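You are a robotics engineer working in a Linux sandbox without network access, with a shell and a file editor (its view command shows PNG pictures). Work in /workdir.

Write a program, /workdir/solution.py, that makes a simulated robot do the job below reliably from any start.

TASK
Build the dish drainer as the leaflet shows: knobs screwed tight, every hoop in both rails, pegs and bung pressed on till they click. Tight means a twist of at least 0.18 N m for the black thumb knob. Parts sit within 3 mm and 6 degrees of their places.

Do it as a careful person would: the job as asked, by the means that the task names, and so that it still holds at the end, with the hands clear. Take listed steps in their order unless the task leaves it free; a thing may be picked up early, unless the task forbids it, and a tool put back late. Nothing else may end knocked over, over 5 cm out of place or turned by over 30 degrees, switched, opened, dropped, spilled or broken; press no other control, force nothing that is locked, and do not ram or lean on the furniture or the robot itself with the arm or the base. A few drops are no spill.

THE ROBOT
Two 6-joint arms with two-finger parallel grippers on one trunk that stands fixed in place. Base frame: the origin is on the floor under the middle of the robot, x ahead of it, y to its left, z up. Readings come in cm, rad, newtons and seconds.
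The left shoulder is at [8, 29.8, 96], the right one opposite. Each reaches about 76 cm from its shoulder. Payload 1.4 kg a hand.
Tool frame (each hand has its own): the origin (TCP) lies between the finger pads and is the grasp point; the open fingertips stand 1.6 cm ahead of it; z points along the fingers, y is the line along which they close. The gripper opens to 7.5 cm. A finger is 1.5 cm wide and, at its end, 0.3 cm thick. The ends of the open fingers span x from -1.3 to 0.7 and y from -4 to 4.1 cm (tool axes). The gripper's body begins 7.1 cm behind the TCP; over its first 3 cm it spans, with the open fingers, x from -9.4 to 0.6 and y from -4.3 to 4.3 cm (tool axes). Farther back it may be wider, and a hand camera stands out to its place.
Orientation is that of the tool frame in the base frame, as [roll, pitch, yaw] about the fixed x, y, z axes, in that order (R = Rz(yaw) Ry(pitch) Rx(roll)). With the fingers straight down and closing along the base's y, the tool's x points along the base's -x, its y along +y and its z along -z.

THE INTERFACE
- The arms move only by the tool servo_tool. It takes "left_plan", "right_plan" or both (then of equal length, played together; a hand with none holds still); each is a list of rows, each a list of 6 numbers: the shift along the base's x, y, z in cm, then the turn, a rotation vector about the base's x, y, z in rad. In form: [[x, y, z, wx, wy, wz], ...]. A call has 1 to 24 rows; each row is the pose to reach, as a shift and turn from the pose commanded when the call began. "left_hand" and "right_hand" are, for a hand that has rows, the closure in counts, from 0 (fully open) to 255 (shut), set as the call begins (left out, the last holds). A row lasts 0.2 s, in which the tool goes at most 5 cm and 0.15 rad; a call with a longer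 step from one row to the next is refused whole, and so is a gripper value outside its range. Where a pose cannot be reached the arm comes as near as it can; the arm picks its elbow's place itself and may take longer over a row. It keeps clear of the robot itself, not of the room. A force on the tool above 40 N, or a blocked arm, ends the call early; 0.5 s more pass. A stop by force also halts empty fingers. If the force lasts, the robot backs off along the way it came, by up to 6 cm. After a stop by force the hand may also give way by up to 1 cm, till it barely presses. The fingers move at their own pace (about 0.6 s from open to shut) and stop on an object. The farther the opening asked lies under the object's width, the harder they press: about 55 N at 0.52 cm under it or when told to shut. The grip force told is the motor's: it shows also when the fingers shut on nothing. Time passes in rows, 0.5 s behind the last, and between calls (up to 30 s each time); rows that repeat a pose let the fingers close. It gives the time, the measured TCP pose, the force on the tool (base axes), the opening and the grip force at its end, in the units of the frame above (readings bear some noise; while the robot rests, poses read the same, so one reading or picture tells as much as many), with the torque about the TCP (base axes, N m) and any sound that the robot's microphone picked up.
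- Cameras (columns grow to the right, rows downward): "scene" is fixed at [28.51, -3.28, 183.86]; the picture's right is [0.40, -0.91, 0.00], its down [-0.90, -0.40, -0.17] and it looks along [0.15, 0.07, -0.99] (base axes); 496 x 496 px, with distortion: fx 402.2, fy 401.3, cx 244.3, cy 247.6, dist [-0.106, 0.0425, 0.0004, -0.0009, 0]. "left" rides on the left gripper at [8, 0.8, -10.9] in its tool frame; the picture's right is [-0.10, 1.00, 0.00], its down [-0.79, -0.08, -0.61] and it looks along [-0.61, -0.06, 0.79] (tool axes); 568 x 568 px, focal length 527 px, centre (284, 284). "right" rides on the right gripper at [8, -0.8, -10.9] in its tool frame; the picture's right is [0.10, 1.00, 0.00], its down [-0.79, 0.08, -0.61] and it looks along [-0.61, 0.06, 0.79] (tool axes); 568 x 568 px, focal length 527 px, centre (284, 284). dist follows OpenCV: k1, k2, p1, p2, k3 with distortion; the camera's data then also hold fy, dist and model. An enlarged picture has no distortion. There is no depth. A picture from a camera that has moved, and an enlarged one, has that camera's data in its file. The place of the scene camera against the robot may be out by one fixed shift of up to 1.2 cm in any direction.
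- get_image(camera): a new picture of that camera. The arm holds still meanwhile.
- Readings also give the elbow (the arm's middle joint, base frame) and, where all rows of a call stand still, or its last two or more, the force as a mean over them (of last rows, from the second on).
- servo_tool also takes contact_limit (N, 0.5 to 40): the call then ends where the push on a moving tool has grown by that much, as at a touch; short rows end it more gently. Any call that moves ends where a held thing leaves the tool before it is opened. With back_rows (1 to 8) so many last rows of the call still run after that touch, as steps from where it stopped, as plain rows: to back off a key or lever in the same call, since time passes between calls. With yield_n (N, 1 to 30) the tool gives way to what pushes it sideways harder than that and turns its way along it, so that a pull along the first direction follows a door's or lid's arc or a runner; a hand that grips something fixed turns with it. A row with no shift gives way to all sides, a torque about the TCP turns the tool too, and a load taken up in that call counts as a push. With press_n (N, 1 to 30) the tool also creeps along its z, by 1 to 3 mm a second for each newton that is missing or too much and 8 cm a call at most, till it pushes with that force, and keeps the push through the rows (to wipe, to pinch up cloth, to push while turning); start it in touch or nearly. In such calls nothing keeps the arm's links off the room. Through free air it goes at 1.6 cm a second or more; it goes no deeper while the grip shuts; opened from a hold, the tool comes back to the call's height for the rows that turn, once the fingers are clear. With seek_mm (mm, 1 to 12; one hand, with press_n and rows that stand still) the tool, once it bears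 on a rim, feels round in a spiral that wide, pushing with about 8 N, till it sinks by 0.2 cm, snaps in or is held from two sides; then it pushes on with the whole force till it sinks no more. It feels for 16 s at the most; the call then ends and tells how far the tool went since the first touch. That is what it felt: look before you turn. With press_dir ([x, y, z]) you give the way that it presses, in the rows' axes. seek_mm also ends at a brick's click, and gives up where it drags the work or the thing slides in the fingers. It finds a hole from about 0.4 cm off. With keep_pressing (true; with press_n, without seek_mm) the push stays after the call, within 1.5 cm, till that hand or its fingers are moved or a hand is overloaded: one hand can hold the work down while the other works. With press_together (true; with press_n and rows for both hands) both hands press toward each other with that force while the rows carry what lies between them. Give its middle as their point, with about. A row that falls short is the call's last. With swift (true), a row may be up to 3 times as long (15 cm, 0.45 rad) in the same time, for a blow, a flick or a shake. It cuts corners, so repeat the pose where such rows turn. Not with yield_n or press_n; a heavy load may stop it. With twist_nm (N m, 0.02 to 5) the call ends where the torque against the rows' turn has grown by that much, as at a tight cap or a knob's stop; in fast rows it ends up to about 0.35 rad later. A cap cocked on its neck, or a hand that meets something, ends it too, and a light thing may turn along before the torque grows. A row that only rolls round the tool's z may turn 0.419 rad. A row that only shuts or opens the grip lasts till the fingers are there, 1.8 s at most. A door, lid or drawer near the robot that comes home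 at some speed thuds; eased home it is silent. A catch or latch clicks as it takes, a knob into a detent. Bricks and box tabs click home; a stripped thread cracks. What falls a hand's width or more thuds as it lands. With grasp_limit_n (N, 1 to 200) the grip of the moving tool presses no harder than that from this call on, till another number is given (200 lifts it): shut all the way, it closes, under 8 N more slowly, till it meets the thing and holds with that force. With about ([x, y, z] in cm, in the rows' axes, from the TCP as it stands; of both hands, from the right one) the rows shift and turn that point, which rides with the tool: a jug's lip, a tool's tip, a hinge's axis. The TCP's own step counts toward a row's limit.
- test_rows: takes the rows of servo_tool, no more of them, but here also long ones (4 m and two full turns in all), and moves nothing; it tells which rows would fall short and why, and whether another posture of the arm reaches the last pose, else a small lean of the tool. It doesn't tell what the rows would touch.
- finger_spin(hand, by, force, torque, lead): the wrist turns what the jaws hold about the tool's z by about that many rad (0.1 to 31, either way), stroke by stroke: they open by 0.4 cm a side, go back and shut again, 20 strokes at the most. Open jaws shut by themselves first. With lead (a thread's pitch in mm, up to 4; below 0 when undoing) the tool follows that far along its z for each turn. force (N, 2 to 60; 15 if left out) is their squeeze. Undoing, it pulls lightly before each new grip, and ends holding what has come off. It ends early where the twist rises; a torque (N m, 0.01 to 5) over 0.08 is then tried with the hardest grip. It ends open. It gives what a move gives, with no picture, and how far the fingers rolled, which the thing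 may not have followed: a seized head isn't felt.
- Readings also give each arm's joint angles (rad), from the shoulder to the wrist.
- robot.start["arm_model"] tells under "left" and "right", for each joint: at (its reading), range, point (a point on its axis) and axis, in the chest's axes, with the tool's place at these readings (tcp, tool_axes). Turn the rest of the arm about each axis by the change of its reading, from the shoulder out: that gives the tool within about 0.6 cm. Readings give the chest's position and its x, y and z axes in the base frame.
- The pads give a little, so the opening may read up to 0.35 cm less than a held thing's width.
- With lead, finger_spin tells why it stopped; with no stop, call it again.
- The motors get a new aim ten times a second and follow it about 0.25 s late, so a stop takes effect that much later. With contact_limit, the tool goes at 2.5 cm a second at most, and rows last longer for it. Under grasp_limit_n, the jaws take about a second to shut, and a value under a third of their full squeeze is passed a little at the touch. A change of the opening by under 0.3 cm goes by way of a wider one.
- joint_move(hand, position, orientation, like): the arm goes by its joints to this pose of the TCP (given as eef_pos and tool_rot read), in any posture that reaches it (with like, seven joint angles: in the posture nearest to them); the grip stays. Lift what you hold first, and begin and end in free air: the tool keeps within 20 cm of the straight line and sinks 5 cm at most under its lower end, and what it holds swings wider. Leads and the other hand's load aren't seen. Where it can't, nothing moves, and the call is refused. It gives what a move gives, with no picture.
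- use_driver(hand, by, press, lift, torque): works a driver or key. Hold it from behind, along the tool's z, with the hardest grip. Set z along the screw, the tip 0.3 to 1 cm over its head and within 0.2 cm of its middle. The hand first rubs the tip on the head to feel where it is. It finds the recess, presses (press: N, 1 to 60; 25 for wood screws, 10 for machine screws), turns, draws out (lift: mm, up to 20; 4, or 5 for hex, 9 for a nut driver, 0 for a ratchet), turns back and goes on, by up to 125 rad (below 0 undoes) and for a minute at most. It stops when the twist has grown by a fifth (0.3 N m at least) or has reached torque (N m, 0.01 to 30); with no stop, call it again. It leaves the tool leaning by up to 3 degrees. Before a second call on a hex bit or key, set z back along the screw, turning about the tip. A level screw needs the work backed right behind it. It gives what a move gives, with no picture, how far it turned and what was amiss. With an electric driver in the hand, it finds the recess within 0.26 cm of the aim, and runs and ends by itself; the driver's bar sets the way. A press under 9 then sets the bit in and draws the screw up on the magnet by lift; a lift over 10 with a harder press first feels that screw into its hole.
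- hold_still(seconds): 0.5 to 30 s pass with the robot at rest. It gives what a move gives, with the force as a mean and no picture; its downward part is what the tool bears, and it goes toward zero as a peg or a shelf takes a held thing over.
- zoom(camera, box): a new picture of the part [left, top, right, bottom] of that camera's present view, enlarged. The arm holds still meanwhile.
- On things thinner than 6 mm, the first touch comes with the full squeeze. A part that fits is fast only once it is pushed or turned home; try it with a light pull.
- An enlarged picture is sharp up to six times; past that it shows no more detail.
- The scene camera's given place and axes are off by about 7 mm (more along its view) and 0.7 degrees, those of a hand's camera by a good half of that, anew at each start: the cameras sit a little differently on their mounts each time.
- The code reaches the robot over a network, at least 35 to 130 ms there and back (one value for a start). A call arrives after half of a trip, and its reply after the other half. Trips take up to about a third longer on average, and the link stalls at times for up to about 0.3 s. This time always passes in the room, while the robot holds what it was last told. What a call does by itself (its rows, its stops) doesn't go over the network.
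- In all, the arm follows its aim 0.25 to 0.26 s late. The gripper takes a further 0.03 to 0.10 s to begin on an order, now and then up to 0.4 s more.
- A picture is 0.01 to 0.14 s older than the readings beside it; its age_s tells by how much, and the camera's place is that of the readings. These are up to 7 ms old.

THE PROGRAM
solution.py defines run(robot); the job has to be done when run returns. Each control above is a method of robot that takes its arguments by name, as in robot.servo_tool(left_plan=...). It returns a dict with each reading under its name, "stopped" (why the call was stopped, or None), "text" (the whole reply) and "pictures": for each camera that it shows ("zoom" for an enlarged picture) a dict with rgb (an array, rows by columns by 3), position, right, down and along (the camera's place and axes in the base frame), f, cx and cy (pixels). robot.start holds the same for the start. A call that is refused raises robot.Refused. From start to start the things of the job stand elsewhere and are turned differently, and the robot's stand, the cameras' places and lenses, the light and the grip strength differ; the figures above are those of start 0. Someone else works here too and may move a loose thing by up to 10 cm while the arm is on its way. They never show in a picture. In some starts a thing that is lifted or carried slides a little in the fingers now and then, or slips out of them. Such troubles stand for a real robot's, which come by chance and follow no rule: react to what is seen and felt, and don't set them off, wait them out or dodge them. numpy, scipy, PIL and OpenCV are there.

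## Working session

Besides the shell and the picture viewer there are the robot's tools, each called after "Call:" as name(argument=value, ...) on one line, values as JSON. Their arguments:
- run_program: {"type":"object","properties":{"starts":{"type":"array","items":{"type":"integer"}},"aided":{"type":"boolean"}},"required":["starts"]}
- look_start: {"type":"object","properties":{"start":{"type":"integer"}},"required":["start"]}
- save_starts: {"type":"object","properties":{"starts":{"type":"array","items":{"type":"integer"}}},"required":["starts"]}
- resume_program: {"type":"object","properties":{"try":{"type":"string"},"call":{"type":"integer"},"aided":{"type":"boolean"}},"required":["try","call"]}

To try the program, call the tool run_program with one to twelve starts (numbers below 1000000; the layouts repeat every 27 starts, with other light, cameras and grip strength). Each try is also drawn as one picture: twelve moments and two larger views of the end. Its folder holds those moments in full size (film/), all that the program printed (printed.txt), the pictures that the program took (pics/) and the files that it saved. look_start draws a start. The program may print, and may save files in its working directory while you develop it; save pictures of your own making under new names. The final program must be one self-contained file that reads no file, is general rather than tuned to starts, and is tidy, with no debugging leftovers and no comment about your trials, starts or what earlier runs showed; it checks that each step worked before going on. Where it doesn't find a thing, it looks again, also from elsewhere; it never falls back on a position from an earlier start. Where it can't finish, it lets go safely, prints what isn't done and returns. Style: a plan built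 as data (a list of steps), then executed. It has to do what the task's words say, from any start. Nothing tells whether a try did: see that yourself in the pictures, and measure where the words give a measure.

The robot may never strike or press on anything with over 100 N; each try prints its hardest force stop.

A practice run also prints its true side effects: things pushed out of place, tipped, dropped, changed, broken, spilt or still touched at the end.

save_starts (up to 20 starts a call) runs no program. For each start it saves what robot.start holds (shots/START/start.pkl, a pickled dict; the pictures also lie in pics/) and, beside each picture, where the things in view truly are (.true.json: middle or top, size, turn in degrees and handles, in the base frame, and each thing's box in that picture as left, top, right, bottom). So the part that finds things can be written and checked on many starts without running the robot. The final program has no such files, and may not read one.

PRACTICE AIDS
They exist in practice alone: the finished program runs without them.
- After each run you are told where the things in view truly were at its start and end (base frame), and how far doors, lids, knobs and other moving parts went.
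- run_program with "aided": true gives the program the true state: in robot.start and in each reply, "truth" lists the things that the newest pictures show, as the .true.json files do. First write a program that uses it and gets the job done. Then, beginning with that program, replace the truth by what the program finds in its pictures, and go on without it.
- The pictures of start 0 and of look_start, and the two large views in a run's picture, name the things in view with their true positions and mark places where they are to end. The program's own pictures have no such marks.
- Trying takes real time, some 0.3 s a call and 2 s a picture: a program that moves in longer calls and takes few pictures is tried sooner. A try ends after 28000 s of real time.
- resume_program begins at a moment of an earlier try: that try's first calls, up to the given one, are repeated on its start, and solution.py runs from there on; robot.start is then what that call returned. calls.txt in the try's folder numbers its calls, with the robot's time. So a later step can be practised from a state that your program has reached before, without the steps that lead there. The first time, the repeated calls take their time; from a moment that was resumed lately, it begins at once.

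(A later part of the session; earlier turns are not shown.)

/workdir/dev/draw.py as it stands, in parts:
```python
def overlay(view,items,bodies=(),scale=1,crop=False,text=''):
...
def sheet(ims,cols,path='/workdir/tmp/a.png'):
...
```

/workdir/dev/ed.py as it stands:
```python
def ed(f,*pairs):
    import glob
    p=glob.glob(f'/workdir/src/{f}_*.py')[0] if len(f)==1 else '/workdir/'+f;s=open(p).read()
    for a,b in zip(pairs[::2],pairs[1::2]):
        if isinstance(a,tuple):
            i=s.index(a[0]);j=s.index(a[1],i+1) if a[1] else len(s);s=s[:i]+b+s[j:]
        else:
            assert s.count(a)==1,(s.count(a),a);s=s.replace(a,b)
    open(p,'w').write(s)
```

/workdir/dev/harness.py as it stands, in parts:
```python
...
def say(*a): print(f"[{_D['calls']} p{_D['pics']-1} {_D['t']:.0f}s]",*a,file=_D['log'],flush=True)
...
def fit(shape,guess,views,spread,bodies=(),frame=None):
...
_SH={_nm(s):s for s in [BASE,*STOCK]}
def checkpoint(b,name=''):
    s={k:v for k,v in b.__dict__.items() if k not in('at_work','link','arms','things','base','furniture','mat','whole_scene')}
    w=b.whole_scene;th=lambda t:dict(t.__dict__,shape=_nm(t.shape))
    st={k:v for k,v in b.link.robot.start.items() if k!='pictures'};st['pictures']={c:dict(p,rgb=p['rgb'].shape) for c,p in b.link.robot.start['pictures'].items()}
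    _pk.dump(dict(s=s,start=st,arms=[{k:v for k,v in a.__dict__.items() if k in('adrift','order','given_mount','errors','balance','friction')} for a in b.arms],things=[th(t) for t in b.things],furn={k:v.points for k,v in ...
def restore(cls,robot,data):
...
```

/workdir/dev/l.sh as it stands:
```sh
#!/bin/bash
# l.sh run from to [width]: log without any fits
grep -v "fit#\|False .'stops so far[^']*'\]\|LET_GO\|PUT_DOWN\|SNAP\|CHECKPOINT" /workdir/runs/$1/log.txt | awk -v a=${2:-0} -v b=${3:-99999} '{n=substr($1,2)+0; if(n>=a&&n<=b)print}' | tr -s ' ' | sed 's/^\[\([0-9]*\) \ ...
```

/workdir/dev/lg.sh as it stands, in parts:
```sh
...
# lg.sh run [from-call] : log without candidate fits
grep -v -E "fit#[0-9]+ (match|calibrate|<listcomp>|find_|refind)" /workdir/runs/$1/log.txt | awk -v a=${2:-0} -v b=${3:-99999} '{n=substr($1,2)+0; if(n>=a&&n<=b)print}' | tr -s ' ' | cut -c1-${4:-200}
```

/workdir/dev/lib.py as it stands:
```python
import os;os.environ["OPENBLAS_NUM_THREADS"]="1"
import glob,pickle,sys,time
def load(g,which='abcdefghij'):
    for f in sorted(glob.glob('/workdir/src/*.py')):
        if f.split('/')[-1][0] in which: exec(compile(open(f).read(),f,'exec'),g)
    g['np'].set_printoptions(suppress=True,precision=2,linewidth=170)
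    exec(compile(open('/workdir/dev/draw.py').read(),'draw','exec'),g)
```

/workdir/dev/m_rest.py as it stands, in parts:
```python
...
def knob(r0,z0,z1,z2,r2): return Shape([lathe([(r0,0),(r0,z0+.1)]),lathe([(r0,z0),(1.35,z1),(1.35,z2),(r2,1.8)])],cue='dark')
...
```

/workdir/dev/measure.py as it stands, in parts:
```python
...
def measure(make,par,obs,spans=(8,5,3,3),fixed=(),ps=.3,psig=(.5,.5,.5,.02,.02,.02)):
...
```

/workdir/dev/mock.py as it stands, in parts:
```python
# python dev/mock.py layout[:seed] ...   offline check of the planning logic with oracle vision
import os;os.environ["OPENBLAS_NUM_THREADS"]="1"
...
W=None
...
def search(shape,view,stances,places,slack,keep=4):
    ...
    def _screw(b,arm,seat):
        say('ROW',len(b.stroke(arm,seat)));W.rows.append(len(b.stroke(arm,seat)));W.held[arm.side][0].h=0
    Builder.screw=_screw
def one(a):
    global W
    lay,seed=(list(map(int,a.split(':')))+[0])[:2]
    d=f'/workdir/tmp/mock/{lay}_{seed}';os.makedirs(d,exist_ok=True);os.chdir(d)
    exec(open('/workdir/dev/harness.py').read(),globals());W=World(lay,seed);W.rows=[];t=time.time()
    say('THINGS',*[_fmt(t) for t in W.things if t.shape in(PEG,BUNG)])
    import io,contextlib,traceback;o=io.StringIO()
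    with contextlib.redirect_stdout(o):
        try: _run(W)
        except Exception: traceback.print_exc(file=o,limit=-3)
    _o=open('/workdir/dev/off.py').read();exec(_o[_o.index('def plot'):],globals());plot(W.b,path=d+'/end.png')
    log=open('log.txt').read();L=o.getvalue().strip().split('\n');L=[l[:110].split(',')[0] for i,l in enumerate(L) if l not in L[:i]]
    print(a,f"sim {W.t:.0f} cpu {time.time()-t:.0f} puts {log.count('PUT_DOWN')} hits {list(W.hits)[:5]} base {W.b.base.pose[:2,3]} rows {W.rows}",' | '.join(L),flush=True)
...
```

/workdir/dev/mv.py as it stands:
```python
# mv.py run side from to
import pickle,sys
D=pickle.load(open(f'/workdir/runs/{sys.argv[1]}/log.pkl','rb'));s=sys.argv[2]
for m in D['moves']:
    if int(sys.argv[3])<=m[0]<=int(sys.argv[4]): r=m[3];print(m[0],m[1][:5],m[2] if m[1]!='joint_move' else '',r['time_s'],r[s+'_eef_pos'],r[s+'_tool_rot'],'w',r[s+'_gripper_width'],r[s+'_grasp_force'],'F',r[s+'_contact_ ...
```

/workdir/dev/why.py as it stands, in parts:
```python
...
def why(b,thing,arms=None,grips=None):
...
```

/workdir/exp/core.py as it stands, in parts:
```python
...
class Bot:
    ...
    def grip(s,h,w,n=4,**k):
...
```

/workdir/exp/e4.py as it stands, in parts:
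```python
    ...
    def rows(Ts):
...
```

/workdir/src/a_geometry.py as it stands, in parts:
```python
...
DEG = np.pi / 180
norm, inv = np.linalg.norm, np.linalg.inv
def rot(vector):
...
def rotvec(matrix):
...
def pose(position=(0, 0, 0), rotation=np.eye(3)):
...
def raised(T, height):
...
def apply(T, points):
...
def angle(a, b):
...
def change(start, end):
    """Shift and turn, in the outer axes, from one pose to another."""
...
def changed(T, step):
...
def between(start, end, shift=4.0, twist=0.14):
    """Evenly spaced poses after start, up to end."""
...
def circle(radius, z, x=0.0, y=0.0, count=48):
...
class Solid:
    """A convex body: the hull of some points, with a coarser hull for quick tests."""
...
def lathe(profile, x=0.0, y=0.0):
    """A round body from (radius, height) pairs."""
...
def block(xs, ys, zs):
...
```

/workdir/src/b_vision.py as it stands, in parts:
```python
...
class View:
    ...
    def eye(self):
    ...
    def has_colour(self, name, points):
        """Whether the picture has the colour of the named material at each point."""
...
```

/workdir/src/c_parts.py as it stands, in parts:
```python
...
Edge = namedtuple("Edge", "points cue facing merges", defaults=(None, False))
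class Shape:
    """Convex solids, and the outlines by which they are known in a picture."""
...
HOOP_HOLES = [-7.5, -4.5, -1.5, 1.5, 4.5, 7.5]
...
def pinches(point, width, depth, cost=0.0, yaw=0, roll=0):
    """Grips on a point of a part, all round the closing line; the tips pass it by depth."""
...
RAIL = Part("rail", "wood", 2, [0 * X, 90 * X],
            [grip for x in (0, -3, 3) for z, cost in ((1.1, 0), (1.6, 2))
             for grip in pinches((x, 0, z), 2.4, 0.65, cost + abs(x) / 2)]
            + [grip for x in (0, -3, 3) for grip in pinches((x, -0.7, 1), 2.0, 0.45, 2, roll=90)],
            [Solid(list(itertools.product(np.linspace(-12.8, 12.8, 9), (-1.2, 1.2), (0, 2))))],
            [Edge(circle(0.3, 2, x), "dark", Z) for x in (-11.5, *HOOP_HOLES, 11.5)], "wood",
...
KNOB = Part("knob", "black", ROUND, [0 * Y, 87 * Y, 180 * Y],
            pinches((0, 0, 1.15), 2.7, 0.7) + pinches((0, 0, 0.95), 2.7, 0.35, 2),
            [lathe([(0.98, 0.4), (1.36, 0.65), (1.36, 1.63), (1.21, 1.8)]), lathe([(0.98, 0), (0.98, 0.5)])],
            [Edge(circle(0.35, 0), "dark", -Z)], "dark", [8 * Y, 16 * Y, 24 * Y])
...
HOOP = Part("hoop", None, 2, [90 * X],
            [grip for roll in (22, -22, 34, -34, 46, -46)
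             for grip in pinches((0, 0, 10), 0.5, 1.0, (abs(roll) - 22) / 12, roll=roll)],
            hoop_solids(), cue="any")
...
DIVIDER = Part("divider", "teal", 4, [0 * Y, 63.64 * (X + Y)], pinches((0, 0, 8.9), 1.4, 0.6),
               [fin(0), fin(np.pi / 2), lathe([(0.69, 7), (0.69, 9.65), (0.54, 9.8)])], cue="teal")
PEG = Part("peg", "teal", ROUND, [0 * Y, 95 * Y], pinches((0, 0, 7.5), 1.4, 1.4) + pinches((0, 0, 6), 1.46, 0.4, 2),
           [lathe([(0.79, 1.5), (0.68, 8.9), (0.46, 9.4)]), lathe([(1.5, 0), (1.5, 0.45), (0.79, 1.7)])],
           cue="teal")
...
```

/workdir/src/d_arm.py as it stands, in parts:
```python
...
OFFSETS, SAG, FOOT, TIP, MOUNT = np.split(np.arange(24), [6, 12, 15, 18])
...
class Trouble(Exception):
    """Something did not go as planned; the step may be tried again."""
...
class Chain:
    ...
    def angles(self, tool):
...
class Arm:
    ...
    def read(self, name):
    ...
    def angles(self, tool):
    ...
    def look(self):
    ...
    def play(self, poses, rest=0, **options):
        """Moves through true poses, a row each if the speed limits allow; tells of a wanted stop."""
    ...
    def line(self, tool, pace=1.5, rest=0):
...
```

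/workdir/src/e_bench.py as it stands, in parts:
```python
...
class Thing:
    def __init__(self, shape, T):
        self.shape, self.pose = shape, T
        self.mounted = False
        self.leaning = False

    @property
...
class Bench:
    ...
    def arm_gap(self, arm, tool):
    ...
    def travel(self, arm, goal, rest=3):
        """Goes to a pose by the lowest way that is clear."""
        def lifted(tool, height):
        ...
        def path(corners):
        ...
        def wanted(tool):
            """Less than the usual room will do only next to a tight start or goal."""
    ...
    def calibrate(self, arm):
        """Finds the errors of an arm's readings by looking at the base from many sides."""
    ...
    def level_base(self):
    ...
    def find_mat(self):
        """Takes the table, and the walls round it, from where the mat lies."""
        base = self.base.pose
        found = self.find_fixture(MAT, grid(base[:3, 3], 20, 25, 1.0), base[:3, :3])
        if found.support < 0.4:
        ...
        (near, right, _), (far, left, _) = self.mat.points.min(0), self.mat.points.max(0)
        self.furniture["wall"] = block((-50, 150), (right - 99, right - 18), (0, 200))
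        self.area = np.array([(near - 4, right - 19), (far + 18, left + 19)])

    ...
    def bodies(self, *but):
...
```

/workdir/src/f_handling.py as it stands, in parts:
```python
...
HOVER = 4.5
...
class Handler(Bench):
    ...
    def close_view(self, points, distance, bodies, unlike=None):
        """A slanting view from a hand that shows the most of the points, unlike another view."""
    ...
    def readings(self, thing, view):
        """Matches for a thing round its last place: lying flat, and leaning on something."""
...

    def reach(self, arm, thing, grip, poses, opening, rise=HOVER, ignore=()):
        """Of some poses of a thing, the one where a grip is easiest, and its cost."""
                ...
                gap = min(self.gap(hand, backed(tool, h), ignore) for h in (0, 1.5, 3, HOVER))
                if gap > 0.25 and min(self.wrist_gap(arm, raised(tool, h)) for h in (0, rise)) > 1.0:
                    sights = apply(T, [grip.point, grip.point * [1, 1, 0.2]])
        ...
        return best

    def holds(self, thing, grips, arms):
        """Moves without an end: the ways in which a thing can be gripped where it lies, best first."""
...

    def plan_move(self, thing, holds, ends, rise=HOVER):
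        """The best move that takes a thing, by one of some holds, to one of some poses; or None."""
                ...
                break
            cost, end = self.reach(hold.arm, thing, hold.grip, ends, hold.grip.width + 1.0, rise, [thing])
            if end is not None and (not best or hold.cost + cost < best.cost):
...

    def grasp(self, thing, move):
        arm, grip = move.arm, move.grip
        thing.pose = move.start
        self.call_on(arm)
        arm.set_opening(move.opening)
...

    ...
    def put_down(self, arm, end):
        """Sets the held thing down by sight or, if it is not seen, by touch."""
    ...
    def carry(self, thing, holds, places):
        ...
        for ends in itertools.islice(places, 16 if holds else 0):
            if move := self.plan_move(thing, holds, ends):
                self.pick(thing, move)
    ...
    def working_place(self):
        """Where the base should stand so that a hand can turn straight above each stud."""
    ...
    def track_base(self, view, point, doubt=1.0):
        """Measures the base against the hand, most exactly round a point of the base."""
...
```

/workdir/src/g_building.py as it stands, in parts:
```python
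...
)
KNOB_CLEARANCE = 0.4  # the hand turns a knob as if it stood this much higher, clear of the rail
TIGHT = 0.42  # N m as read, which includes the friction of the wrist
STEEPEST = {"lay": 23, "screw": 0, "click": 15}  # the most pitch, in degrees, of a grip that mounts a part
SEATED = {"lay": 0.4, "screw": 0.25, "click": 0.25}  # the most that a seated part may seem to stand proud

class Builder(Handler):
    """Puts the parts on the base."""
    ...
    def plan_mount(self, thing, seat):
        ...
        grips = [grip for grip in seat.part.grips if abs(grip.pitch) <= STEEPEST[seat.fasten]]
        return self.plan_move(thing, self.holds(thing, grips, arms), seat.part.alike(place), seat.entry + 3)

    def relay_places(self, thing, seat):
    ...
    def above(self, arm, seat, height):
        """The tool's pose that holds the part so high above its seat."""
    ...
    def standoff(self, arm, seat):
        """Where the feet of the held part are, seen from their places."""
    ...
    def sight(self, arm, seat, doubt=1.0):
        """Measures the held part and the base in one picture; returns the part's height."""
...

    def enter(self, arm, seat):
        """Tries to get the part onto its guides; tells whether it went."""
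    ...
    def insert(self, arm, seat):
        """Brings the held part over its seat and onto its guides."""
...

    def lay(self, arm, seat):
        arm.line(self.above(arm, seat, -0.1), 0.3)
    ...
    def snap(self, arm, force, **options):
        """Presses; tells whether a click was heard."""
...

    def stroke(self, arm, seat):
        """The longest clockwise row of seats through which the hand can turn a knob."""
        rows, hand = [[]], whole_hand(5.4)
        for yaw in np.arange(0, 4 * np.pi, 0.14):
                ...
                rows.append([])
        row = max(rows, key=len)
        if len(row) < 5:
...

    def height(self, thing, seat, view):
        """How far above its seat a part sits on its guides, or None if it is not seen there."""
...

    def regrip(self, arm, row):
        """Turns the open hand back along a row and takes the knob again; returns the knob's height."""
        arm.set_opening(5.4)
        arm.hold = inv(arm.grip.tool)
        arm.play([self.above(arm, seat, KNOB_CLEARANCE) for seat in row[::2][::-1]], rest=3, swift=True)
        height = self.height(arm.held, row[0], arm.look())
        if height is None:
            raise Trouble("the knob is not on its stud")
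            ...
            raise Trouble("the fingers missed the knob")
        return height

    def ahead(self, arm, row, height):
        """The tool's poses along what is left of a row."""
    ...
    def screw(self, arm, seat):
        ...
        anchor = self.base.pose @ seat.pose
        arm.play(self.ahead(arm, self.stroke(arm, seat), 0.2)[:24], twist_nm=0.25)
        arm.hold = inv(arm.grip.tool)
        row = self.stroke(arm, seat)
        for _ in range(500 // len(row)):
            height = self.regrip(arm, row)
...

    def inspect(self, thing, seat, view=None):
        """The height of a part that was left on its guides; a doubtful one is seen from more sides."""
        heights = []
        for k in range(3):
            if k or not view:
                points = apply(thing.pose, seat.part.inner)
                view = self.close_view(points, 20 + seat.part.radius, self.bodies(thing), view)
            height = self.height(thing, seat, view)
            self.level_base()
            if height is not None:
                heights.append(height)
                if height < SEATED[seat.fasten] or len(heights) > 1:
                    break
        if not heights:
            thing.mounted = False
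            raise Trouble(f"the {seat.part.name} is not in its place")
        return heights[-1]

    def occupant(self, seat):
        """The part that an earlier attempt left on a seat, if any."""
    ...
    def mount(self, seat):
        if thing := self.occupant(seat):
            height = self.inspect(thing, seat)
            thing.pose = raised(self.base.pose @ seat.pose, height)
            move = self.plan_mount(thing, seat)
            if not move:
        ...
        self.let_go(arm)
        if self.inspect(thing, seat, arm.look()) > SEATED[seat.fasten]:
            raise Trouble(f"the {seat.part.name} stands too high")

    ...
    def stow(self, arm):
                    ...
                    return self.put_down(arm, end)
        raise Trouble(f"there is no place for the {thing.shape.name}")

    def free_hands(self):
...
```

View /workdir/tmp/a.png

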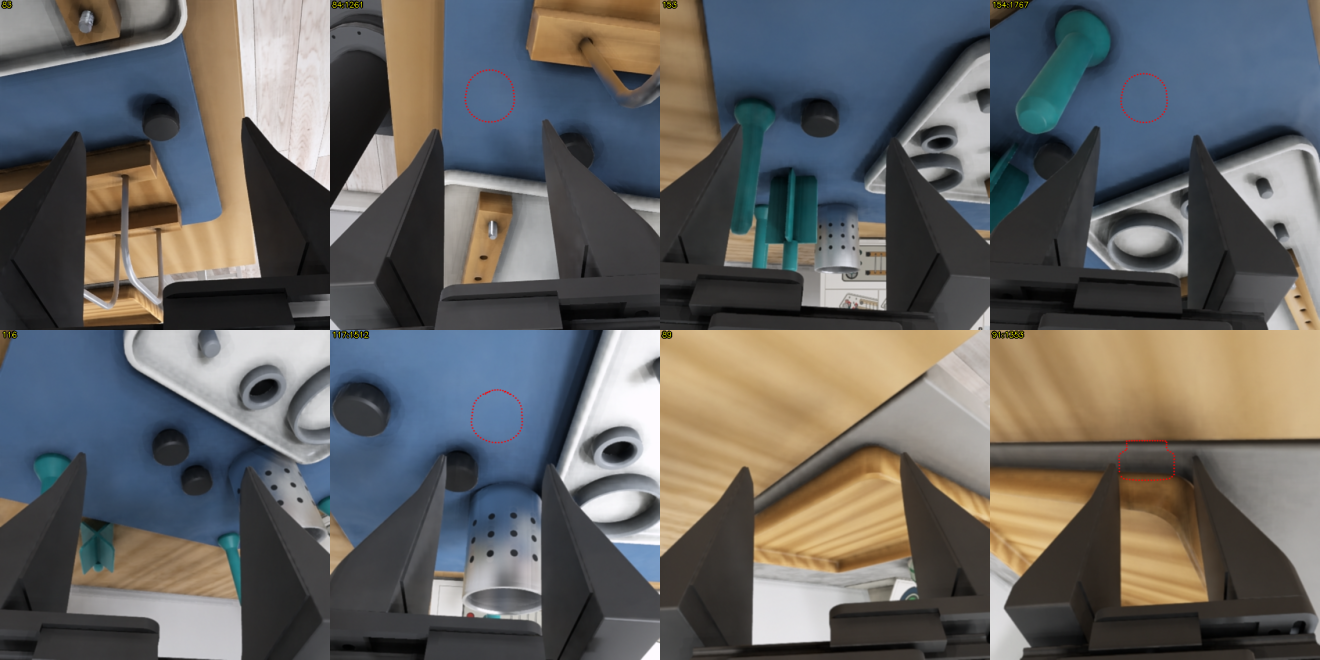

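```bash
cd /workdir
cat > tmp/e1.py <<'E'
import sys;sys.path.insert(0,'/workdir/dev')
from ed import ed
ed('d','''    """The robot and its newest readings."""
''','''    """The robot, its newest readings, and the arm whose order it is known to hold."""
''','''        self.heard = ""

    def call''','''        self.heard = ""
        self.in_step = None

    def call''',
'''        self.order, self.adrift = self.reading, True
        self.given''','''        self.order = self.reading
        self.given''',
'"""A stop leaves the robot with an order of its own; this sets a known one."""','"""A stop or a move by joints leaves the robot with orders of its own; this sets a known one."""',
'self.order, self.adrift = reading, False','self.order, self.link.in_step = reading, self',
'if self.adrift and poses:','if poses and self.link.in_step is not self:',
'''                self.order, self.adrift = self.reading, True
''','''                self.order, self.link.in_step = self.reading, None
''','self.order, self.adrift = self.reading, True','self.order, self.link.in_step = self.reading, None')
ed('c','''    leans those from which it settles upright when it is let go.''','''    leans those from which it settles into the nearest rest when it is let go.''',
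'''    def alike(self, T):''','''    def releases(self, rest):
        """The rotations in which the part can be let go so that it comes to a rest."""
        return [rest[:3, :3]] + [lean for lean in self.leans
                                 if rest is min(self.rests, key=lambda other: angle(other[2, :3], lean[2]))]

    def alike(self, T):''',
'''pinches((0, 0, 1.15), 2.7, 0.7) + pinches((0, 0, 0.95), 2.7, 0.35, 2),''',
'''pinches(1.15 * Z, 2.7, 0.7) + pinches(0.95 * Z, 2.7, 0.35, 2) + pinches(1.35 * Z, 2.7, 0.35, 3),''',
'"dark", [8 * Y, 16 * Y, 24 * Y])','"dark", np.outer([8, 16, 24, 32, 95, 103], Y))',
'leans=[8 * Y, 16 * Y, 24 * Y])','leans=np.outer([8, 16, 24, 30, 97, 104], Y))',
'pinches((0, 0, 1.4), 2.6, 0.35) + pinches((0, 0, 1.15), 2.6, 0.35, 2)','pinches(1.4 * Z, 2.6, 0.35) + pinches(1.15 * Z, 2.6, 0.35, 2)')
ed('e','''BERTH = block''','''TRUNK = {"platform": block((-30, 16.5), (-45, 45), (0, 90)), "shoulders": block((-30, 12.5), (-37, 37), (0, 101))}
BERTH = block''',
('        self.furniture = {"platform"','        self.lots'),'''        self.furniture = dict(TRUNK)
''',
('        start, ways = arm.aim, []','        if not ways:'),'''        def routes():
            """Over ever greater heights; if none will do, with some joints going before the others."""
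            heights = min(start[2, 3], goal[2, 3]) + np.array([0, 3, 6, 10, 14, 20, 28])
            for height in heights:
                yield [lifted(start, height), lifted(goal, height)]
            for height in self.lots.choice(heights[3:], 0 if ways else 40):
                first, last = lifted(start, height), lifted(goal, height)
                yield [first, np.where(self.lots.random(6) < 0.5, first, last), last]

        start, ways = arm.aim, []
        ends = [(end, self.arm_gap(arm, end)) for end in (start, goal)]
        for route in routes():
            poses = path([arm.angles(start), *route, arm.angles(goal)])
            gaps, wishes = np.transpose([(self.arm_gap(arm, tool), wanted(tool)) for tool in poses])
            if (gaps >= np.minimum(wishes, 0.5)).all():
                ways.append((np.maximum(wishes - gaps, 0).sum(), poses))
                if not ways[-1][0]:
                    break
''')
ed('g','''            self.calibrate(arm)
''','''            self.calibrate(arm)
        shift = np.mean([arm.errors[FOOT] for arm in self.arms], axis=0)
        self.furniture.update({name: Solid(solid.points + shift) for name, solid in TRUNK.items()})
''')
ed('f','''        for _ in range(3):
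            way = self.working_place() - self.base.pose[:3, 3]
            if norm(way) < 1.2:''','''        for near_enough in (1.2, 2.1, 2.1):
            way = self.working_place() - self.base.pose[:3, 3]
            if norm(way) < near_enough:''')
E
python tmp/e1.py; dev/l.sh 028_start31 1000 1075 170 | grep -A16 "mount divider"; dev/l.sh 028_start40 1000 1200 170 | grep -A16 "mount divider"
```

```text
(no output)
```

```bash
cd /workdir && for s in 31 40; do dev/l.sh 028_start$s 0 2000 150 | grep -A14 "= mount divider" | grep -v "RECOVER\|CHECK"; done
```

```text
904 p224 ===== mount divider 1
904 p224 EXAMINE divider@[53.41 -19.3 74.87] T0
907 p225 GRASP divider@[53.38 -19.32 75.02] T0 move(right c=8.3 g=0.75 z0=[0.26 0.28 -0.92] to [41.48 -10.64 75.89] x1=[-0.92 0.11 -0.38])
917 p228 sight [-0.37 -0.01 10.58] hold [-0.09 -0.01 0.18 0.02 -0.21 -0.] F [7.2 4.5 1.8] 0.08 
919 p229 sight [-0.27 -0. 8.51] hold [-0.09 -0.02 0.18 0.03 -0.22 -0.01] F [3.4 1. 3.8] 0.09 
920 p229 ready [-0.45 -0.1 7.93]
921 p229 enter False [-0.26 -0.07 7.48] hold [-0.09 -0.02 0.18 0.03 -0.22 -0.01] F [2.6 1.6 12.8] 0.02 
923 p230 sight [-0.05 0.15 8.4] hold [0.08 -0.02 0.11 0.02 0.64 -0.01] F [-5.3 -3.7 -3.5] 0.05 
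924 p230 ready [-0.36 -0.05 7.83]
925 p230 enter True [-0.15 -0.12 7.45] hold [0.08 -0.02 0.11 0.02 0.64 -0.01] F [1.7 1.9 11.] -0.02 
928 p231 sight [3.21 0.05 0.59] hold [0.09 -0.02 0.12 0.03 0.65 -0.01] F [2.2 -1.2 4.1] 0.03 
930 p232 sight [3.19 0.07 0.35] hold [0.09 -0.02 0.12 0.03 0.64 -0.01] F [-3.6 -3.4 9.4] 0.0 
931 p232 REPLY servo_tool False ['the right tool went since the first touch: [0.11, -0.09, -0.03]']
932 p233 sight [3.28 0.12 0.34] hold [0.1 -0.02 0.12 0.03 0.65 -0.01] F [0.9 0.1 8.4] -0.03 
998 p254 ===== mount divider 1
998 p254 EXAMINE divider@[53.68 -30.58 74.78] T1
1001 p255 GRASP divider@[53.84 -30.38 74.61] T0 move(right c=8.0 g=0.50 z0=[0.25 0.07 -0.97] to [47.47 -18.05 75.6] x1=[-0.97 0.02 -0.26])
1011 p258 sight [-0.32 0.38 10.61] hold [-0.13 0. 0.25 0. -0.02 -0.01] F [10.3 3.1 3.2] 0.05 
1013 p259 sight [-0.44 0.24 8.22] hold [-0.12 0.01 0.24 -0. 0.02 -0.02] F [10.2 2.9 1.1] 0.05 
1014 p259 ready [-0.31 0.16 7.95]
1015 p259 enter False [-0.48 0.1 7.46] hold [-0.12 0.01 0.24 -0. 0.02 -0.02] F [5.8 1.9 11.2] 0.04 
1017 p260 sight [0.12 0.19 8.56] hold [-0.08 0. 0.22 -0. 0.28 -0.02] F [-6.6 -2.2 -2.5] 0.02 
1018 p260 ready [-0.31 0.09 7.95]
1019 p260 enter True [-0.47 0.04 7.45] hold [-0.08 0. 0.22 -0. 0.28 -0.02] F [5.1 0.8 13.] 0.0 
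1030 p262 INSPECT divider@[47.58 -16.99 81.96] T37 
1032 p263 -> 0.12
1032 p263 GRASP divider@[47.24 -18.04 75.72] T0 move(right c=11.1 g=0.50 z0=[0.26 -0. -0.97] to [47.24 -18.04 75.6] x1=[-0.97 0.01 -0.26])
```

```bash
cd /workdir && cat > tmp/q.py <<'E'
import re,glob,numpy as np
E=dict(rail=3.1,knob=1.1,hoop=2.0,cup=1.2,divider=7.8);D={k:[] for k in E}
for f in glob.glob('/workdir/runs/028*/log.txt'):
    for l in open(f):
        if '===== mount' in l: p=l.split()[5]
        m=re.search(r'enter (\w+) \[(.*?)\].*F \[(.*?)\]',l)
        if m and p in E:
            z=np.array(m[2].split(),float)[2::3].max();F=float(m[3].split()[2]);D[p].append((round(z+F/30-E[p],2),m[1][0]))
for p in D: print(p,' '.join(f'{a}{"" if b=="T" else "F"}' for a,b in sorted(D[p])[::1 if len(D[p])<40 else 3]))
E
python tmp/q.py
```

```text
rail -0.65 -0.64 -0.63 -0.62 -0.59 -0.59 -0.56 -0.55 -0.55 -0.53 -0.52 -0.51 -0.47 -0.44 -0.44 -0.44 -0.43 -0.41 -0.4 -0.24 -0.22 -0.2 -0.15 -0.11F -0.1F -0.09 -0.08F -0.07F -0.05F -0.02F 0.01F 0.04F 0.06F 0.09F 0.12F 0.13F 0.2F 0.24F
knob -0.56 -0.47 -0.41 -0.4 -0.39 -0.37 -0.33 -0.26 -0.23 -0.19 -0.15 -0.1 -0.06F -0.04F -0.04F 0.0F 0.01F 0.02F 0.03F 0.06F 0.07F 0.09F 0.1F 0.12F 0.14F 0.16F 0.17F 0.19F 0.22F 0.23F 0.24F 0.28F 0.33F
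hoop -0.72 -0.6 -0.57 -0.55 -0.53 -0.52 -0.51 -0.49 -0.45 -0.43 -0.35 -0.33 -0.18F -0.05F 0.01F
cup -0.54 -0.53 -0.53 -0.49 -0.48
divider -0.84 -0.54 -0.52 -0.45 0.02 0.03F 0.08 0.11F
```

```bash
cd /workdir && cat > tmp/e2.py <<'E'
import sys;sys.path.insert(0,'/workdir/dev')
from ed import ed
ed('g',('    def enter(self','    def lay('),'''    def sink(self, arm, seat, height):
        """Lowers the part straight down toward a height; returns the height that it gets to."""
        arm.line(raised(arm.aim, (self.above(arm, seat, height) - arm.aim)[2, 3]), 0.3, rest=1)
        return self.standoff(arm, seat)[:, 2].max()

    def approach(self, arm, seat, aside):
        """Lowers the part to just over its guides, aiming off by what the soft arm lags sideways."""
        high, low = (self.above(arm, seat, seat.entry + height) for height in (2.2, 1.1))
        arm.play(between(arm.aim, high, 0.6) + between(high, low, 0.3), rest=3)
        self.sight(arm, seat)
        for height in (0.7, 0.3):
            lag = 0.8 * change(arm.tool, arm.aim) * [1, 1, 0, 0, 0, 1]
            tool = self.above(arm, seat, seat.entry + height) @ pose(aside * X)
            arm.line(changed(tool, np.clip(lag, -0.5, 0.5)), 0.2, rest=2)

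    def enter(self, arm, seat):
        """Tries to get the part onto its guides; tells whether it went."""
        if seat.fasten == "click":
            return self.snap(arm, 22, seek_mm=4) or self.sight(arm, seat) < seat.entry - 0.5
        if self.sink(arm, seat, seat.entry - 0.8) > seat.entry - 0.35:
            return False
        deeper = max(seat.entry - 1.6, 0)
        return (seat.fasten == "screw"
                or self.sink(arm, seat, deeper) + GIVE * arm.read("contact_force")[2] < deeper + 0.8)

    def insert(self, arm, seat):
        """Brings the held part over its seat and onto its guides."""
        if seat.fasten == "screw":
            seat = max(self.strokes(arm, seat), key=len)[0]
        self.travel(arm, self.above(arm, seat, seat.entry + 3))
        self.sight(arm, seat, 2.0)
        for aside in ASIDE:
            if norm(rotvec(arm.hold @ arm.grip.tool)) > 15 * DEG:
                raise Trouble(f"the {seat.part.name} has turned in the fingers")
            self.approach(arm, seat, aside)
            if self.enter(arm, seat):
                arm.held.mounted = True
                return
        raise Trouble(f"the {seat.part.name} does not go in")

''',
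'''STEEPEST =''','''ASIDE = (0, 0, 0.15, -0.15, 0.3, -0.3)  # aims tried in turn along the line of sight, where a picture tells least
GIVE = 1 / 30  # cm per N that the hand yields without the readings showing it
STEEPEST =''',
('    def stroke(self','        rows, hand'),'''    def strokes(self, arm, seat):
        """The clockwise rows of seats through which the hand can turn a knob."""
''',
('        row = max(rows, key=len)','    def height('),'''        rows = [row for row in rows if len(row) >= 5]
        if not rows:
            raise Trouble("there is no room to turn the knob")
        return rows

    def present_stroke(self, arm, seat):
        def merit(row):
            return len(row) - 100 * min(norm(change(arm.aim, self.above(arm, each, 0))[3:]) for each in row)

        return max(self.strokes(arm, seat), key=merit)

''',
'''        arm.play(self.ahead(arm, self.stroke(arm, seat), 0.2)[:24], twist_nm=0.25)
        arm.hold = inv(arm.grip.tool)
        row = self.stroke(arm, seat)
''','''        arm.play(self.ahead(arm, self.present_stroke(arm, seat), 0.2)[:24], twist_nm=0.25)
        arm.grip, arm.hold = TURNING_GRIP, inv(TURNING_GRIP.tool)
        row = self.present_stroke(arm, seat)
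''',
'''        arm.hold = inv(arm.grip.tool)
        arm.play([self.above''','''        arm.play([self.above''',
'KNOB_CLEARANCE = 0.4','''TURNING_GRIP = min(KNOB.grips, key=lambda grip: grip.cost)
KNOB_CLEARANCE = 0.4''',
('    def height(self','    def regrip'),'''    def seating(self, thing, seat, view):
        """How a part sits on its guides, as a shift and turn from its seat; None if it is not seen there."""
        self.track_base(view, seat.pose[:3, 3])
        thing.pose = self.base.pose @ seat.pose
        spread = (0.04, 0.04, 0.3, 0.7, 0.7, 8 if seat.part is DIVIDER else 0.5)
        fits = [fit(seat.part, raised(thing.pose, height), [view], spread, self.bodies(thing))
                for height in (0, min(seat.entry, 1.2) / 2)]
        found = fits[int(fits[1].support > fits[0].support + 0.03)]
        return change(np.eye(4), inv(thing.pose) @ found.pose) if found.support > 0.35 else None

''',
'''        height = self.height(arm.held, row[0], arm.look())
        if height is None:''','''        offset = self.seating(arm.held, row[0], arm.look())
        if offset is None:''',
'''        return height

    def ahead''','''        return offset[2]

    def ahead''',
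('    def inspect(self','    def occupant'),'''    def inspect(self, thing, seat, view=None):
        """The seating of a part that was left on its guides; a doubtful one is seen from more sides."""
        offsets = []
        for k in range(3):
            if k or not view:
                points = apply(thing.pose, seat.part.inner)
                view = self.close_view(points, 20 + seat.part.radius, self.bodies(thing), view)
            offset = self.seating(thing, seat, view)
            self.level_base()
            if offset is not None:
                offsets.append(offset)
                if seated(seat, offset) or len(offsets) > 1:
                    break
        if not offsets:
            thing.mounted = thing.sure = False
            raise Trouble(f"the {seat.part.name} is not in its place")
        return offsets[-1]

''',
'''            height = self.inspect(thing, seat)
            thing.pose = raised(self.base.pose @ seat.pose, height)
''','''            offset = self.inspect(thing, seat)
            thing.pose = self.base.pose @ seat.pose @ pose(Z * offset[2], rot(Z * offset[5]))
''',
'''        if self.inspect(thing, seat, arm.look()) > SEATED[seat.fasten]:
            raise Trouble(f"the {seat.part.name} stands too high")''','''        if not seated(seat, self.inspect(thing, seat, arm.look())):
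            raise Trouble(f"the {seat.part.name} does not sit right")''',
'''class Builder(Handler):''','''def seated(seat, offset):
    return offset[2] < SEATED[seat.fasten] and abs(offset[5]) < 4 * DEG


class Builder(Handler):''',
'''        return self.plan_move(thing, self.holds(thing, grips, arms), seat.part.alike(place), seat.entry + 3)
''','''        holds, ends = self.holds(thing, grips, arms), seat.part.alike(place)
        if thing.mounted and holds:
            return holds[0]._replace(end=min(ends, key=lambda end: norm(change(holds[0].start, end))))
        return self.plan_move(thing, holds, ends, seat.entry + 3)
''',
'''        raise Trouble(f"there is no place for the {thing.shape.name}")
''','''        self.put_down(arm, thing.origin)
''')
ed('f','''        thing.pose = move.start
''','''        thing.pose = thing.origin = move.start
''',
'def reach(self, arm, thing, grip, poses, opening, rise=HOVER, ignore=()):','def reach(self, arm, thing, grip, poses, opening, rise=HOVER, ignore=(), spare=0.25):',
'if gap > 0.25 and min(','if gap > spare and min(',
'def plan_move(self, thing, holds, ends, rise=HOVER):','def plan_move(self, thing, holds, ends, rise=HOVER, spare=0.25):',
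'hold.grip.width + 1.0, rise, [thing])','hold.grip.width + 1.0, rise, [thing], spare)',
'if move := self.plan_move(thing, holds, ends):','if move := self.plan_move(thing, holds, ends, spare=1.0):')
ed('e','''    def __init__(self, shape, T):
        self.shape, self.pose = shape, T
        self.mounted = False
        self.leaning = False
''','''    """A shape on the table. It is sure once it has been seen from close by."""

    def __init__(self, shape, T):
        self.shape, self.pose, self.origin = shape, T, T
        self.mounted = self.leaning = False
        self.sure = shape is HOOP
''','(right - 99, right - 18)','(right - 99, right - 17.5)')
ed('dev/harness.py',"'adrift',","")
ed('dev/mock.py',"say('ROW',len(b.stroke(arm,seat)));W.rows.append(len(b.stroke(arm,seat)))","W.rows.append(len(b.present_stroke(arm,seat)))")
E
python tmp/e2.py; cat dev/seated.py dev/measure.py; cat dev/survey_err.py | head -30
```

```text
import sys,glob,re,collections,numpy as np
for f in sorted(glob.glob(f'/workdir/runs/{sys.argv[1]}_*/log.txt')):
    part=''
    for l in open(f):
        if '=====' in l: part=l.split('===== ')[1].split()[1]
        if part!=sys.argv[2]: continue
        if 'GRASP' in l: g=re.findall(r'g=(\S+)',l)[0]
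        if ' ready ' in l: r=re.findall(r'ready (\[.*?\])',l)[0];w='';t0=float(re.findall(r'(\d+)s\]',l)[0])
        if 'first touch' in l: w=re.findall(r'touch: (\[.*?\])',l)[0];w+=f" {float(re.findall(r'([0-9]+)s.',l)[0])-t0:.0f}s"
        if ' enter ' in l: print(f.split('/')[-2][9:],l.split()[0][1:],g,*r.split(),'->',*re.findall(r'enter (\w+ \[.*?\])',l)[0].split(),w,*re.findall(r'hold (\[.*?\])',l)[0].split())
# fits shape parameters together with one pose per picture
from scipy.sparse import lil_matrix
def sdist(view,pts,u):
    pts=pts[view.depth(pts)>1.5];px=view.project(pts);h=px[cv2.convexHull(px.astype(np.float32),returnPoints=False).ravel()]
    n=unit((np.roll(h,-1,0)-h)[:,::-1]*[1,-1]);return (u@n.T-(h*n).sum(1)).max(1)
def measure(make,par,obs,spans=(8,5,3,3),fixed=(),ps=.3,psig=(.5,.5,.5,.02,.02,.02)):
    names=[k for k in par if k not in fixed];p0=np.array([par[k] for k in names],float);n=len(names);x=np.r_[p0,np.zeros(6*len(obs))];cache={}
    def shp(x):
        k=x[:n].tobytes()
        if k not in cache: cache[k]=make(**{**par,**dict(zip(names,x[:n]))})
        return cache[k]
    for span in spans:
        S=shp(x);E=[]
        for i,(view,T0) in enumerate(obs):
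            T=changed(T0,x[n+6*i:n+6*i+6])
            for j,e in enumerate(S.edges):
                P,N,c=Shape(S.solids,[e]).visible_edges(T,view,[])
                if len(P)<3: continue
                u=view.project(P);o,w=view.edges_near(e.cue,u,N,span,1);ok=w[:,0]>.35
                if ok.sum(): E.append((i,j,(u+N*o)[ok]))
        def f(x):
            S=shp(x);Ts=[changed(T,x[n+6*i:n+6*i+6]) for i,(v,T) in enumerate(obs)]
            return np.concatenate([sdist(obs[i][0],apply(Ts[i],S.edges[j].points),u) for i,j,u in E]+[(x[:n]-p0)/ps,x[n:]/np.tile(psig,len(obs))])
        m=sum(len(e[2]) for e in E);A=lil_matrix((m+len(x),len(x)));A[:m,:n]=1;k=0
        for i,j,u in E: A[k:k+len(u),n+6*i:n+6*i+6]=1;k+=len(u)
        for i in range(len(x)): A[m+i,i]=1
        from scipy.optimize._numdiff import approx_derivative
        for it in range(3):
            r=f(x);J=approx_derivative(f,x,method='2-point',abs_step=1e-4,f0=r,sparsity=A).toarray();w=1/(1+(r/(span/6))**2);w[m:]=1
            H=J.T@(J*w[:,None]);x=x-np.linalg.solve(H,J.T@(w*r))
        cache.clear()
    print('median',np.median(abs(r[:m])),m);sd=np.sqrt(np.diag(np.linalg.inv(H)))
    print(', '.join(f'{k}={v:.3f}'+('?' if s>.05 else '') for k,v,s in zip(names,x,sd)))
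    return shp(x),[changed(T,x[n+6*i:n+6*i+6]) for i,(v,T) in enumerate(obs)]
exec(open('/workdir/dev/off.py').read())
N={'beech rail':RAIL,'cutlery cup':CUP,'cutlery divider':DIVIDER,'black thumb knob':KNOB,'glass peg':PEG,'drain bung':BUNG}
def truths(R,call):
    L=[]
    for c,p,T in R.D['truth']:
        if c<=call:
            for t in (T if isinstance(T,list) else sum(T.values(),[])):
                L=[u for u in L if not(u['name']==t['name'] and norm(np.subtract(u['centre'],t['centre']))<1)]+[t]
    return L
if __name__=='__main__':
  for d in sorted(glob.glob(f'/workdir/runs/{sys.argv[1]}_*')):
    cps=sorted(int(f.split('_')[-1][:-4]) for f in glob.glob(d+'/cp_*.pkl'))
    if not cps: continue
    b,R=offline(d.split('/')[-1],cps[0]);L=truths(R,cps[0]);B=[t for t in L if 'base' in t['name']][0]
    M=pose((*B['centre'][:2],74.7),rot(Z*(B['yaw']+90)*DEG))@inv(b.base.pose);o=[]
    for t in L:
        if t['name'] in N and b.all_of(N[t['name']]):
            u=min(b.all_of(N[t['name']]),key=lambda u:norm(apply(M,u.middle)-t['centre']));e=norm((apply(M,u.middle)-t['centre'])[:2]);tl=angle(u.pose[:3,2],Z)/DEG
            if e>.7 or abs(tl-t['tilt'])>15: o.append(f"{u.shape.name}{t['centre'][:2]} e={e:.1f} T{tl:.0f}/{t['tilt']}")
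    print(d.split('/')[-1],'views',sum(1 for v in {v['n'] for v in R.views} if v<=max(p for c,p,_ in R.D['truth'] if c<=cps[0]))-27,'; '.join(o))
```

```bash
cd /workdir && cat > dev/m_seated.py <<'E'
exec(open('/workdir/dev/off.py').read());exec(open('/workdir/dev/measure.py').read())
def obs_of(name,pat='02[78]_*',n=30):
    obs=[]
    for d in sorted(glob.glob('/workdir/runs/'+pat)):
        R=Run(d.split('/')[-1]);seen=set()
        for f in R.fits:
            if f['shape']==name and f['by'] in('<listcomp>','height','seating') and abs(f['spread'][2]-.3)<1e-6 and f['spread'][0]==.04 and f['views'][0] not in seen:
                seen.add(f['views'][0])
                if f['support']>.6 and abs((f['pose']-f['guess'])[2,3])<.35: obs.append((R.view(f['views'][0]),f['guess']))
    print(len(obs));return obs[:n]
def peg(r1,r2,z2,r3,R,h,hc):
    return Shape([lathe([(r1,1.5),(r2,z2),(r3,9.4)]),lathe([(R,0),(R,h),(r1,hc)])],cue='teal')
def rail(a,b,h,r):
    return Shape([Solid(list(itertools.product(np.linspace(-a,a,9),(-b,b),(0,h))))],[Edge(circle(r,h,x),"dark",Z) for x in (-11.5,*HOOP_HOLES,11.5)],'wood')
if __name__=='__main__':
    o=obs_of('peg');S,Ts=measure(peg,dict(r1=.79,r2=.68,z2=8.9,r3=.46,R=1.5,h=.45,hc=1.7),o,spans=(6,4,3),psig=(.02,.02,.01,.004,.004,.004))
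    print(np.mean([change(a[1],T) for a,T in zip(o,Ts)],0).round(3))
    sheet([overlay(v,[(S,T,(255,0,0))],scale=3,crop=400) for (v,_),T in list(zip(o,Ts))[::4]][:3],3)
    o=obs_of('rail',n=16);S,Ts=measure(rail,dict(a=12.8,b=1.2,h=2,r=.3),o,spans=(6,4,3),psig=(.03,.03,.01,.004,.004,.004))
E
python dev/m_seated.py
```

```text
3
median 0.17129339204927874 138
r1=0.784, r2=0.684, z2=8.794?, r3=0.386, R=1.484, h=0.525?, hc=1.700?
[ 0. -0.  0. -0. -0. -0.]
22
median 0.1856478830759727 2837
a=12.958, b=1.188, h=1.906, r=0.305
```

View /workdir/tmp/a.png

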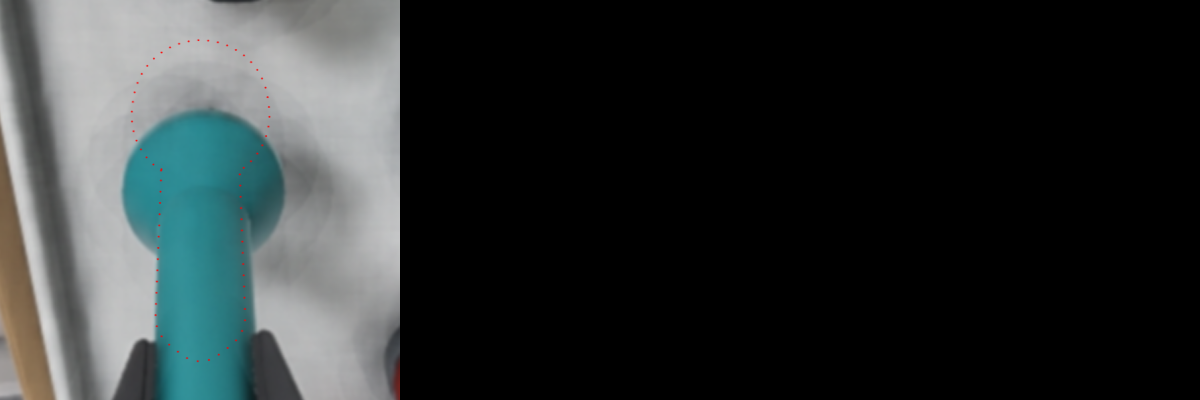

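```bash
cd /workdir && grep -h -A4 "INSPECT peg" runs/028*/log.txt | grep "fit#.* peg" | cut -c1-140 | head -8; sed -i "s/'02\[78\]_\*'/'028_*'/; s/f\['support'\]>.6/f['support']>.4/" dev/m_seated.py; python dev/m_seated.py
```

```text
[1209 p314 2625s]   fit#3358 height peg s=0.57 n=76 at [ 30.31 -11.1   75.88] d=[ 0.02 -0.01 -0.04  0.51 -0.55  0.  ]
[1209 p314 2625s]   fit#3359 height peg s=0.53 n=76 at [ 30.3  -11.1   75.97] d=[ 0.01 -0.   -0.55  0.5  -0.79  0.01]
[1105 p287 2300s]   fit#3176 height peg s=0.39 n=81 at [35.   -1.46 75.77] d=[ 0.01  0.02 -0.02  0.48  0.06  0.  ]
[1105 p287 2300s]   fit#3177 height peg s=0.32 n=82 at [34.99 -1.47 76.07] d=[-0.    0.   -0.32 -0.07  0.3  -0.  ]
[1056 p267 2177s]   fit#2913 height peg s=0.43 n=82 at [34.69 -4.79 76.07] d=[0.01 0.02 0.04 0.27 0.16 0.  ]
[1056 p267 2177s]   fit#2914 height peg s=0.41 n=82 at [34.69 -4.81 76.14] d=[ 0.01  0.   -0.49  0.48  0.08 -0.  ]
[1084 p275 2250s]   fit#2964 height peg s=0.48 n=83 at [ 34.52 -10.61  76.05] d=[0.02 0.01 0.02 1.23 0.23 0.01]
[1084 p275 2250s]   fit#2965 height peg s=0.47 n=83 at [ 34.5  -10.62  76.21] d=[-0.   -0.01 -0.42  0.96  0.68  0.01]
9
median 0.32872714367647404 613
r1=0.789, r2=0.671, z2=8.819, r3=0.430, R=1.468, h=0.579, hc=1.700?
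[ 0.01 -0.    0.    0.    0.    0.  ]
22
median 0.1856478830759727 2837
a=12.958, b=1.188, h=1.906, r=0.305
```

View /workdir/tmp/a.png

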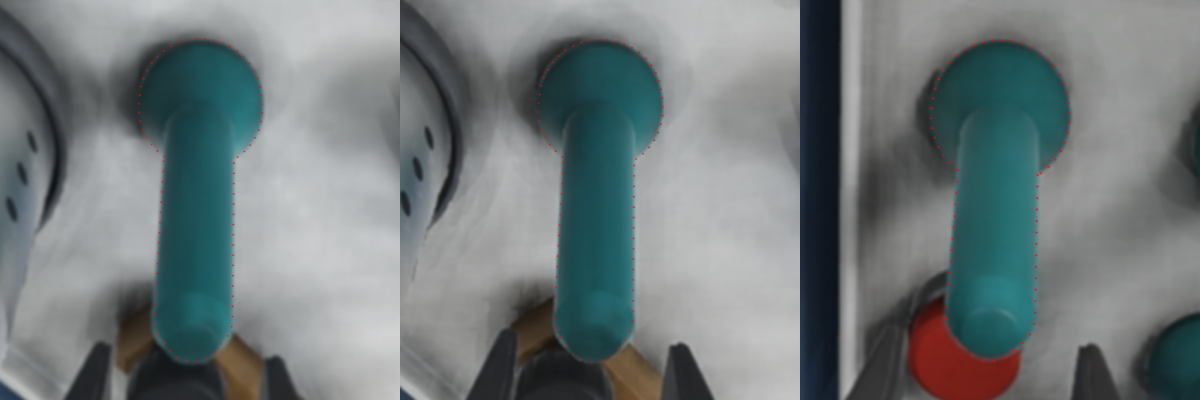

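```bash
cd /workdir && cat > tmp/q.py <<'E'
exec(open('/workdir/dev/off.py').read())
C={'old':lambda r,g,b:g-.4*r-.6*b,'a':lambda r,g,b:np.minimum((g-r)/2,g-b+.5),'b':lambda r,g,b:np.minimum(g-r,2*(g-b)+1),'c':lambda r,g,b:g-r-np.maximum(b-g,0),'d':lambda r,g,b:g-r-.6*np.maximum(b-g,0)}
out={k:[] for k in C};tag=[]
for d in sorted(glob.glob('/workdir/runs/028*')):
    R=Run(d.split('/')[-1]);last={}
    for f in R.fits:
        if f['shape'] in('peg','divider') and f['call']>135 and f['by'] in('match','height','check_hold') and f['count']>30:
            k=f['views'][0]
            if k not in last or f['support']>last[k]['support']: last[k]=f
    for k,f in last.items():
        v=R.view(k)
        if norm(v.eye-f['pose'][:3,3])>45 or v.has_colour('teal',apply(f['pose'],_SH[f['shape']].inner)).mean()<.5: continue
        tag.append(f['shape']+f['by'])
        for n,c in C.items():
            v.cues={'teal':c(*cv2.split(np.log(v.rgb+12)))};out[n].append(fit(_SH[f['shape']],f['pose'],[v],(.1,.1,.1,1,1,1)).support)
tag=np.array(tag)
for t in np.unique(tag):
    print(t,(tag==t).sum(),*[f"{n}:{np.percentile(np.array(out[n])[tag==t],[0,10,50]).round(2)}" for n in C])
E
python tmp/q.py
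```

```text
dividercheck_hold 17 old:[0.59 0.65 0.71] a:[0.59 0.67 0.71] b:[0.73 0.79 0.82] c:[0.77 0.81 0.83] d:[0.76 0.8  0.84]
dividermatch 23 old:[0.52 0.62 0.71] a:[0.52 0.54 0.69] b:[0.65 0.69 0.82] c:[0.7  0.73 0.85] d:[0.69 0.72 0.84]
pegcheck_hold 109 old:[0.43 0.45 0.58] a:[0.43 0.54 0.62] b:[0.55 0.7  0.77] c:[0.65 0.7  0.79] d:[0.62 0.7  0.79]
pegheight 12 old:[0.38 0.39 0.49] a:[0.5  0.53 0.6 ] b:[0.65 0.67 0.74] c:[0.65 0.67 0.74] d:[0.65 0.67 0.73]
pegmatch 116 old:[0.2  0.36 0.64] a:[0.28 0.51 0.64] b:[0.33 0.65 0.76] c:[0.32 0.69 0.81] d:[0.33 0.68 0.8 ]
```

```bash
cd /workdir && python - <<'E'
import sys;sys.path.insert(0,'/workdir/dev')
from ed import ed
ed('b','g - 0.4 * r - 0.6 * b','g - r - np.maximum(b - g, 0)')
E
cat > tmp/q.py <<'E'
_n=__name__;__name__='x';exec(open('/workdir/dev/m_seated.py').read())
o=obs_of('peg');S,Ts=measure(peg,dict(r1=.79,r2=.68,z2=8.9,r3=.46,R=1.5,h=.45,hc=1.7),o,spans=(6,4,3),psig=(.02,.02,.01,.004,.004,.004))
# free fit of old and new model from the seat: bias
for name,M in (('old',PEG),('new',S),('mid',peg(.785,.672,8.85,.43,1.475,.52,1.7))):
    d=np.array([change(T,fit(M,T,[v],(.4,.4,.4,.3,.3,.1)).pose)[:3] for v,T in o]);print(name,d.mean(0).round(2),d.std(0).round(2))
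o=obs_of('rail',n=22)
for name,M in (('old',RAIL),('1.19',rail(12.8,1.19,2,.3)),('1.18',rail(12.8,1.18,2,.3))):
    d=np.array([change(T,fit(M,T,[v],(.3,.3,.3,.1,.1,.1)).pose)[:3] for v,T in o]);print(name,d.mean(0).round(2),d.std(0).round(2))
E
python tmp/q.py
```

```text
9
median 0.2976144468508437 676
r1=0.784, r2=0.679, z2=8.815, r3=0.424, R=1.469, h=0.564, hc=1.700?
old [ 0.07  0.02 -0.12] [0.02 0.04 0.07]
new [ 0.01 -0.01  0.03] [0.01 0.02 0.06]
mid [ 0.02 -0.    0.02] [0.01 0.02 0.06]
22
old [-0.01 -0.04 -0.11] [0.04 0.08 0.06]
1.19 [-0.   -0.03 -0.1 ] [0.04 0.08 0.06]
1.18 [-0.   -0.02 -0.08] [0.04 0.08 0.06]
```

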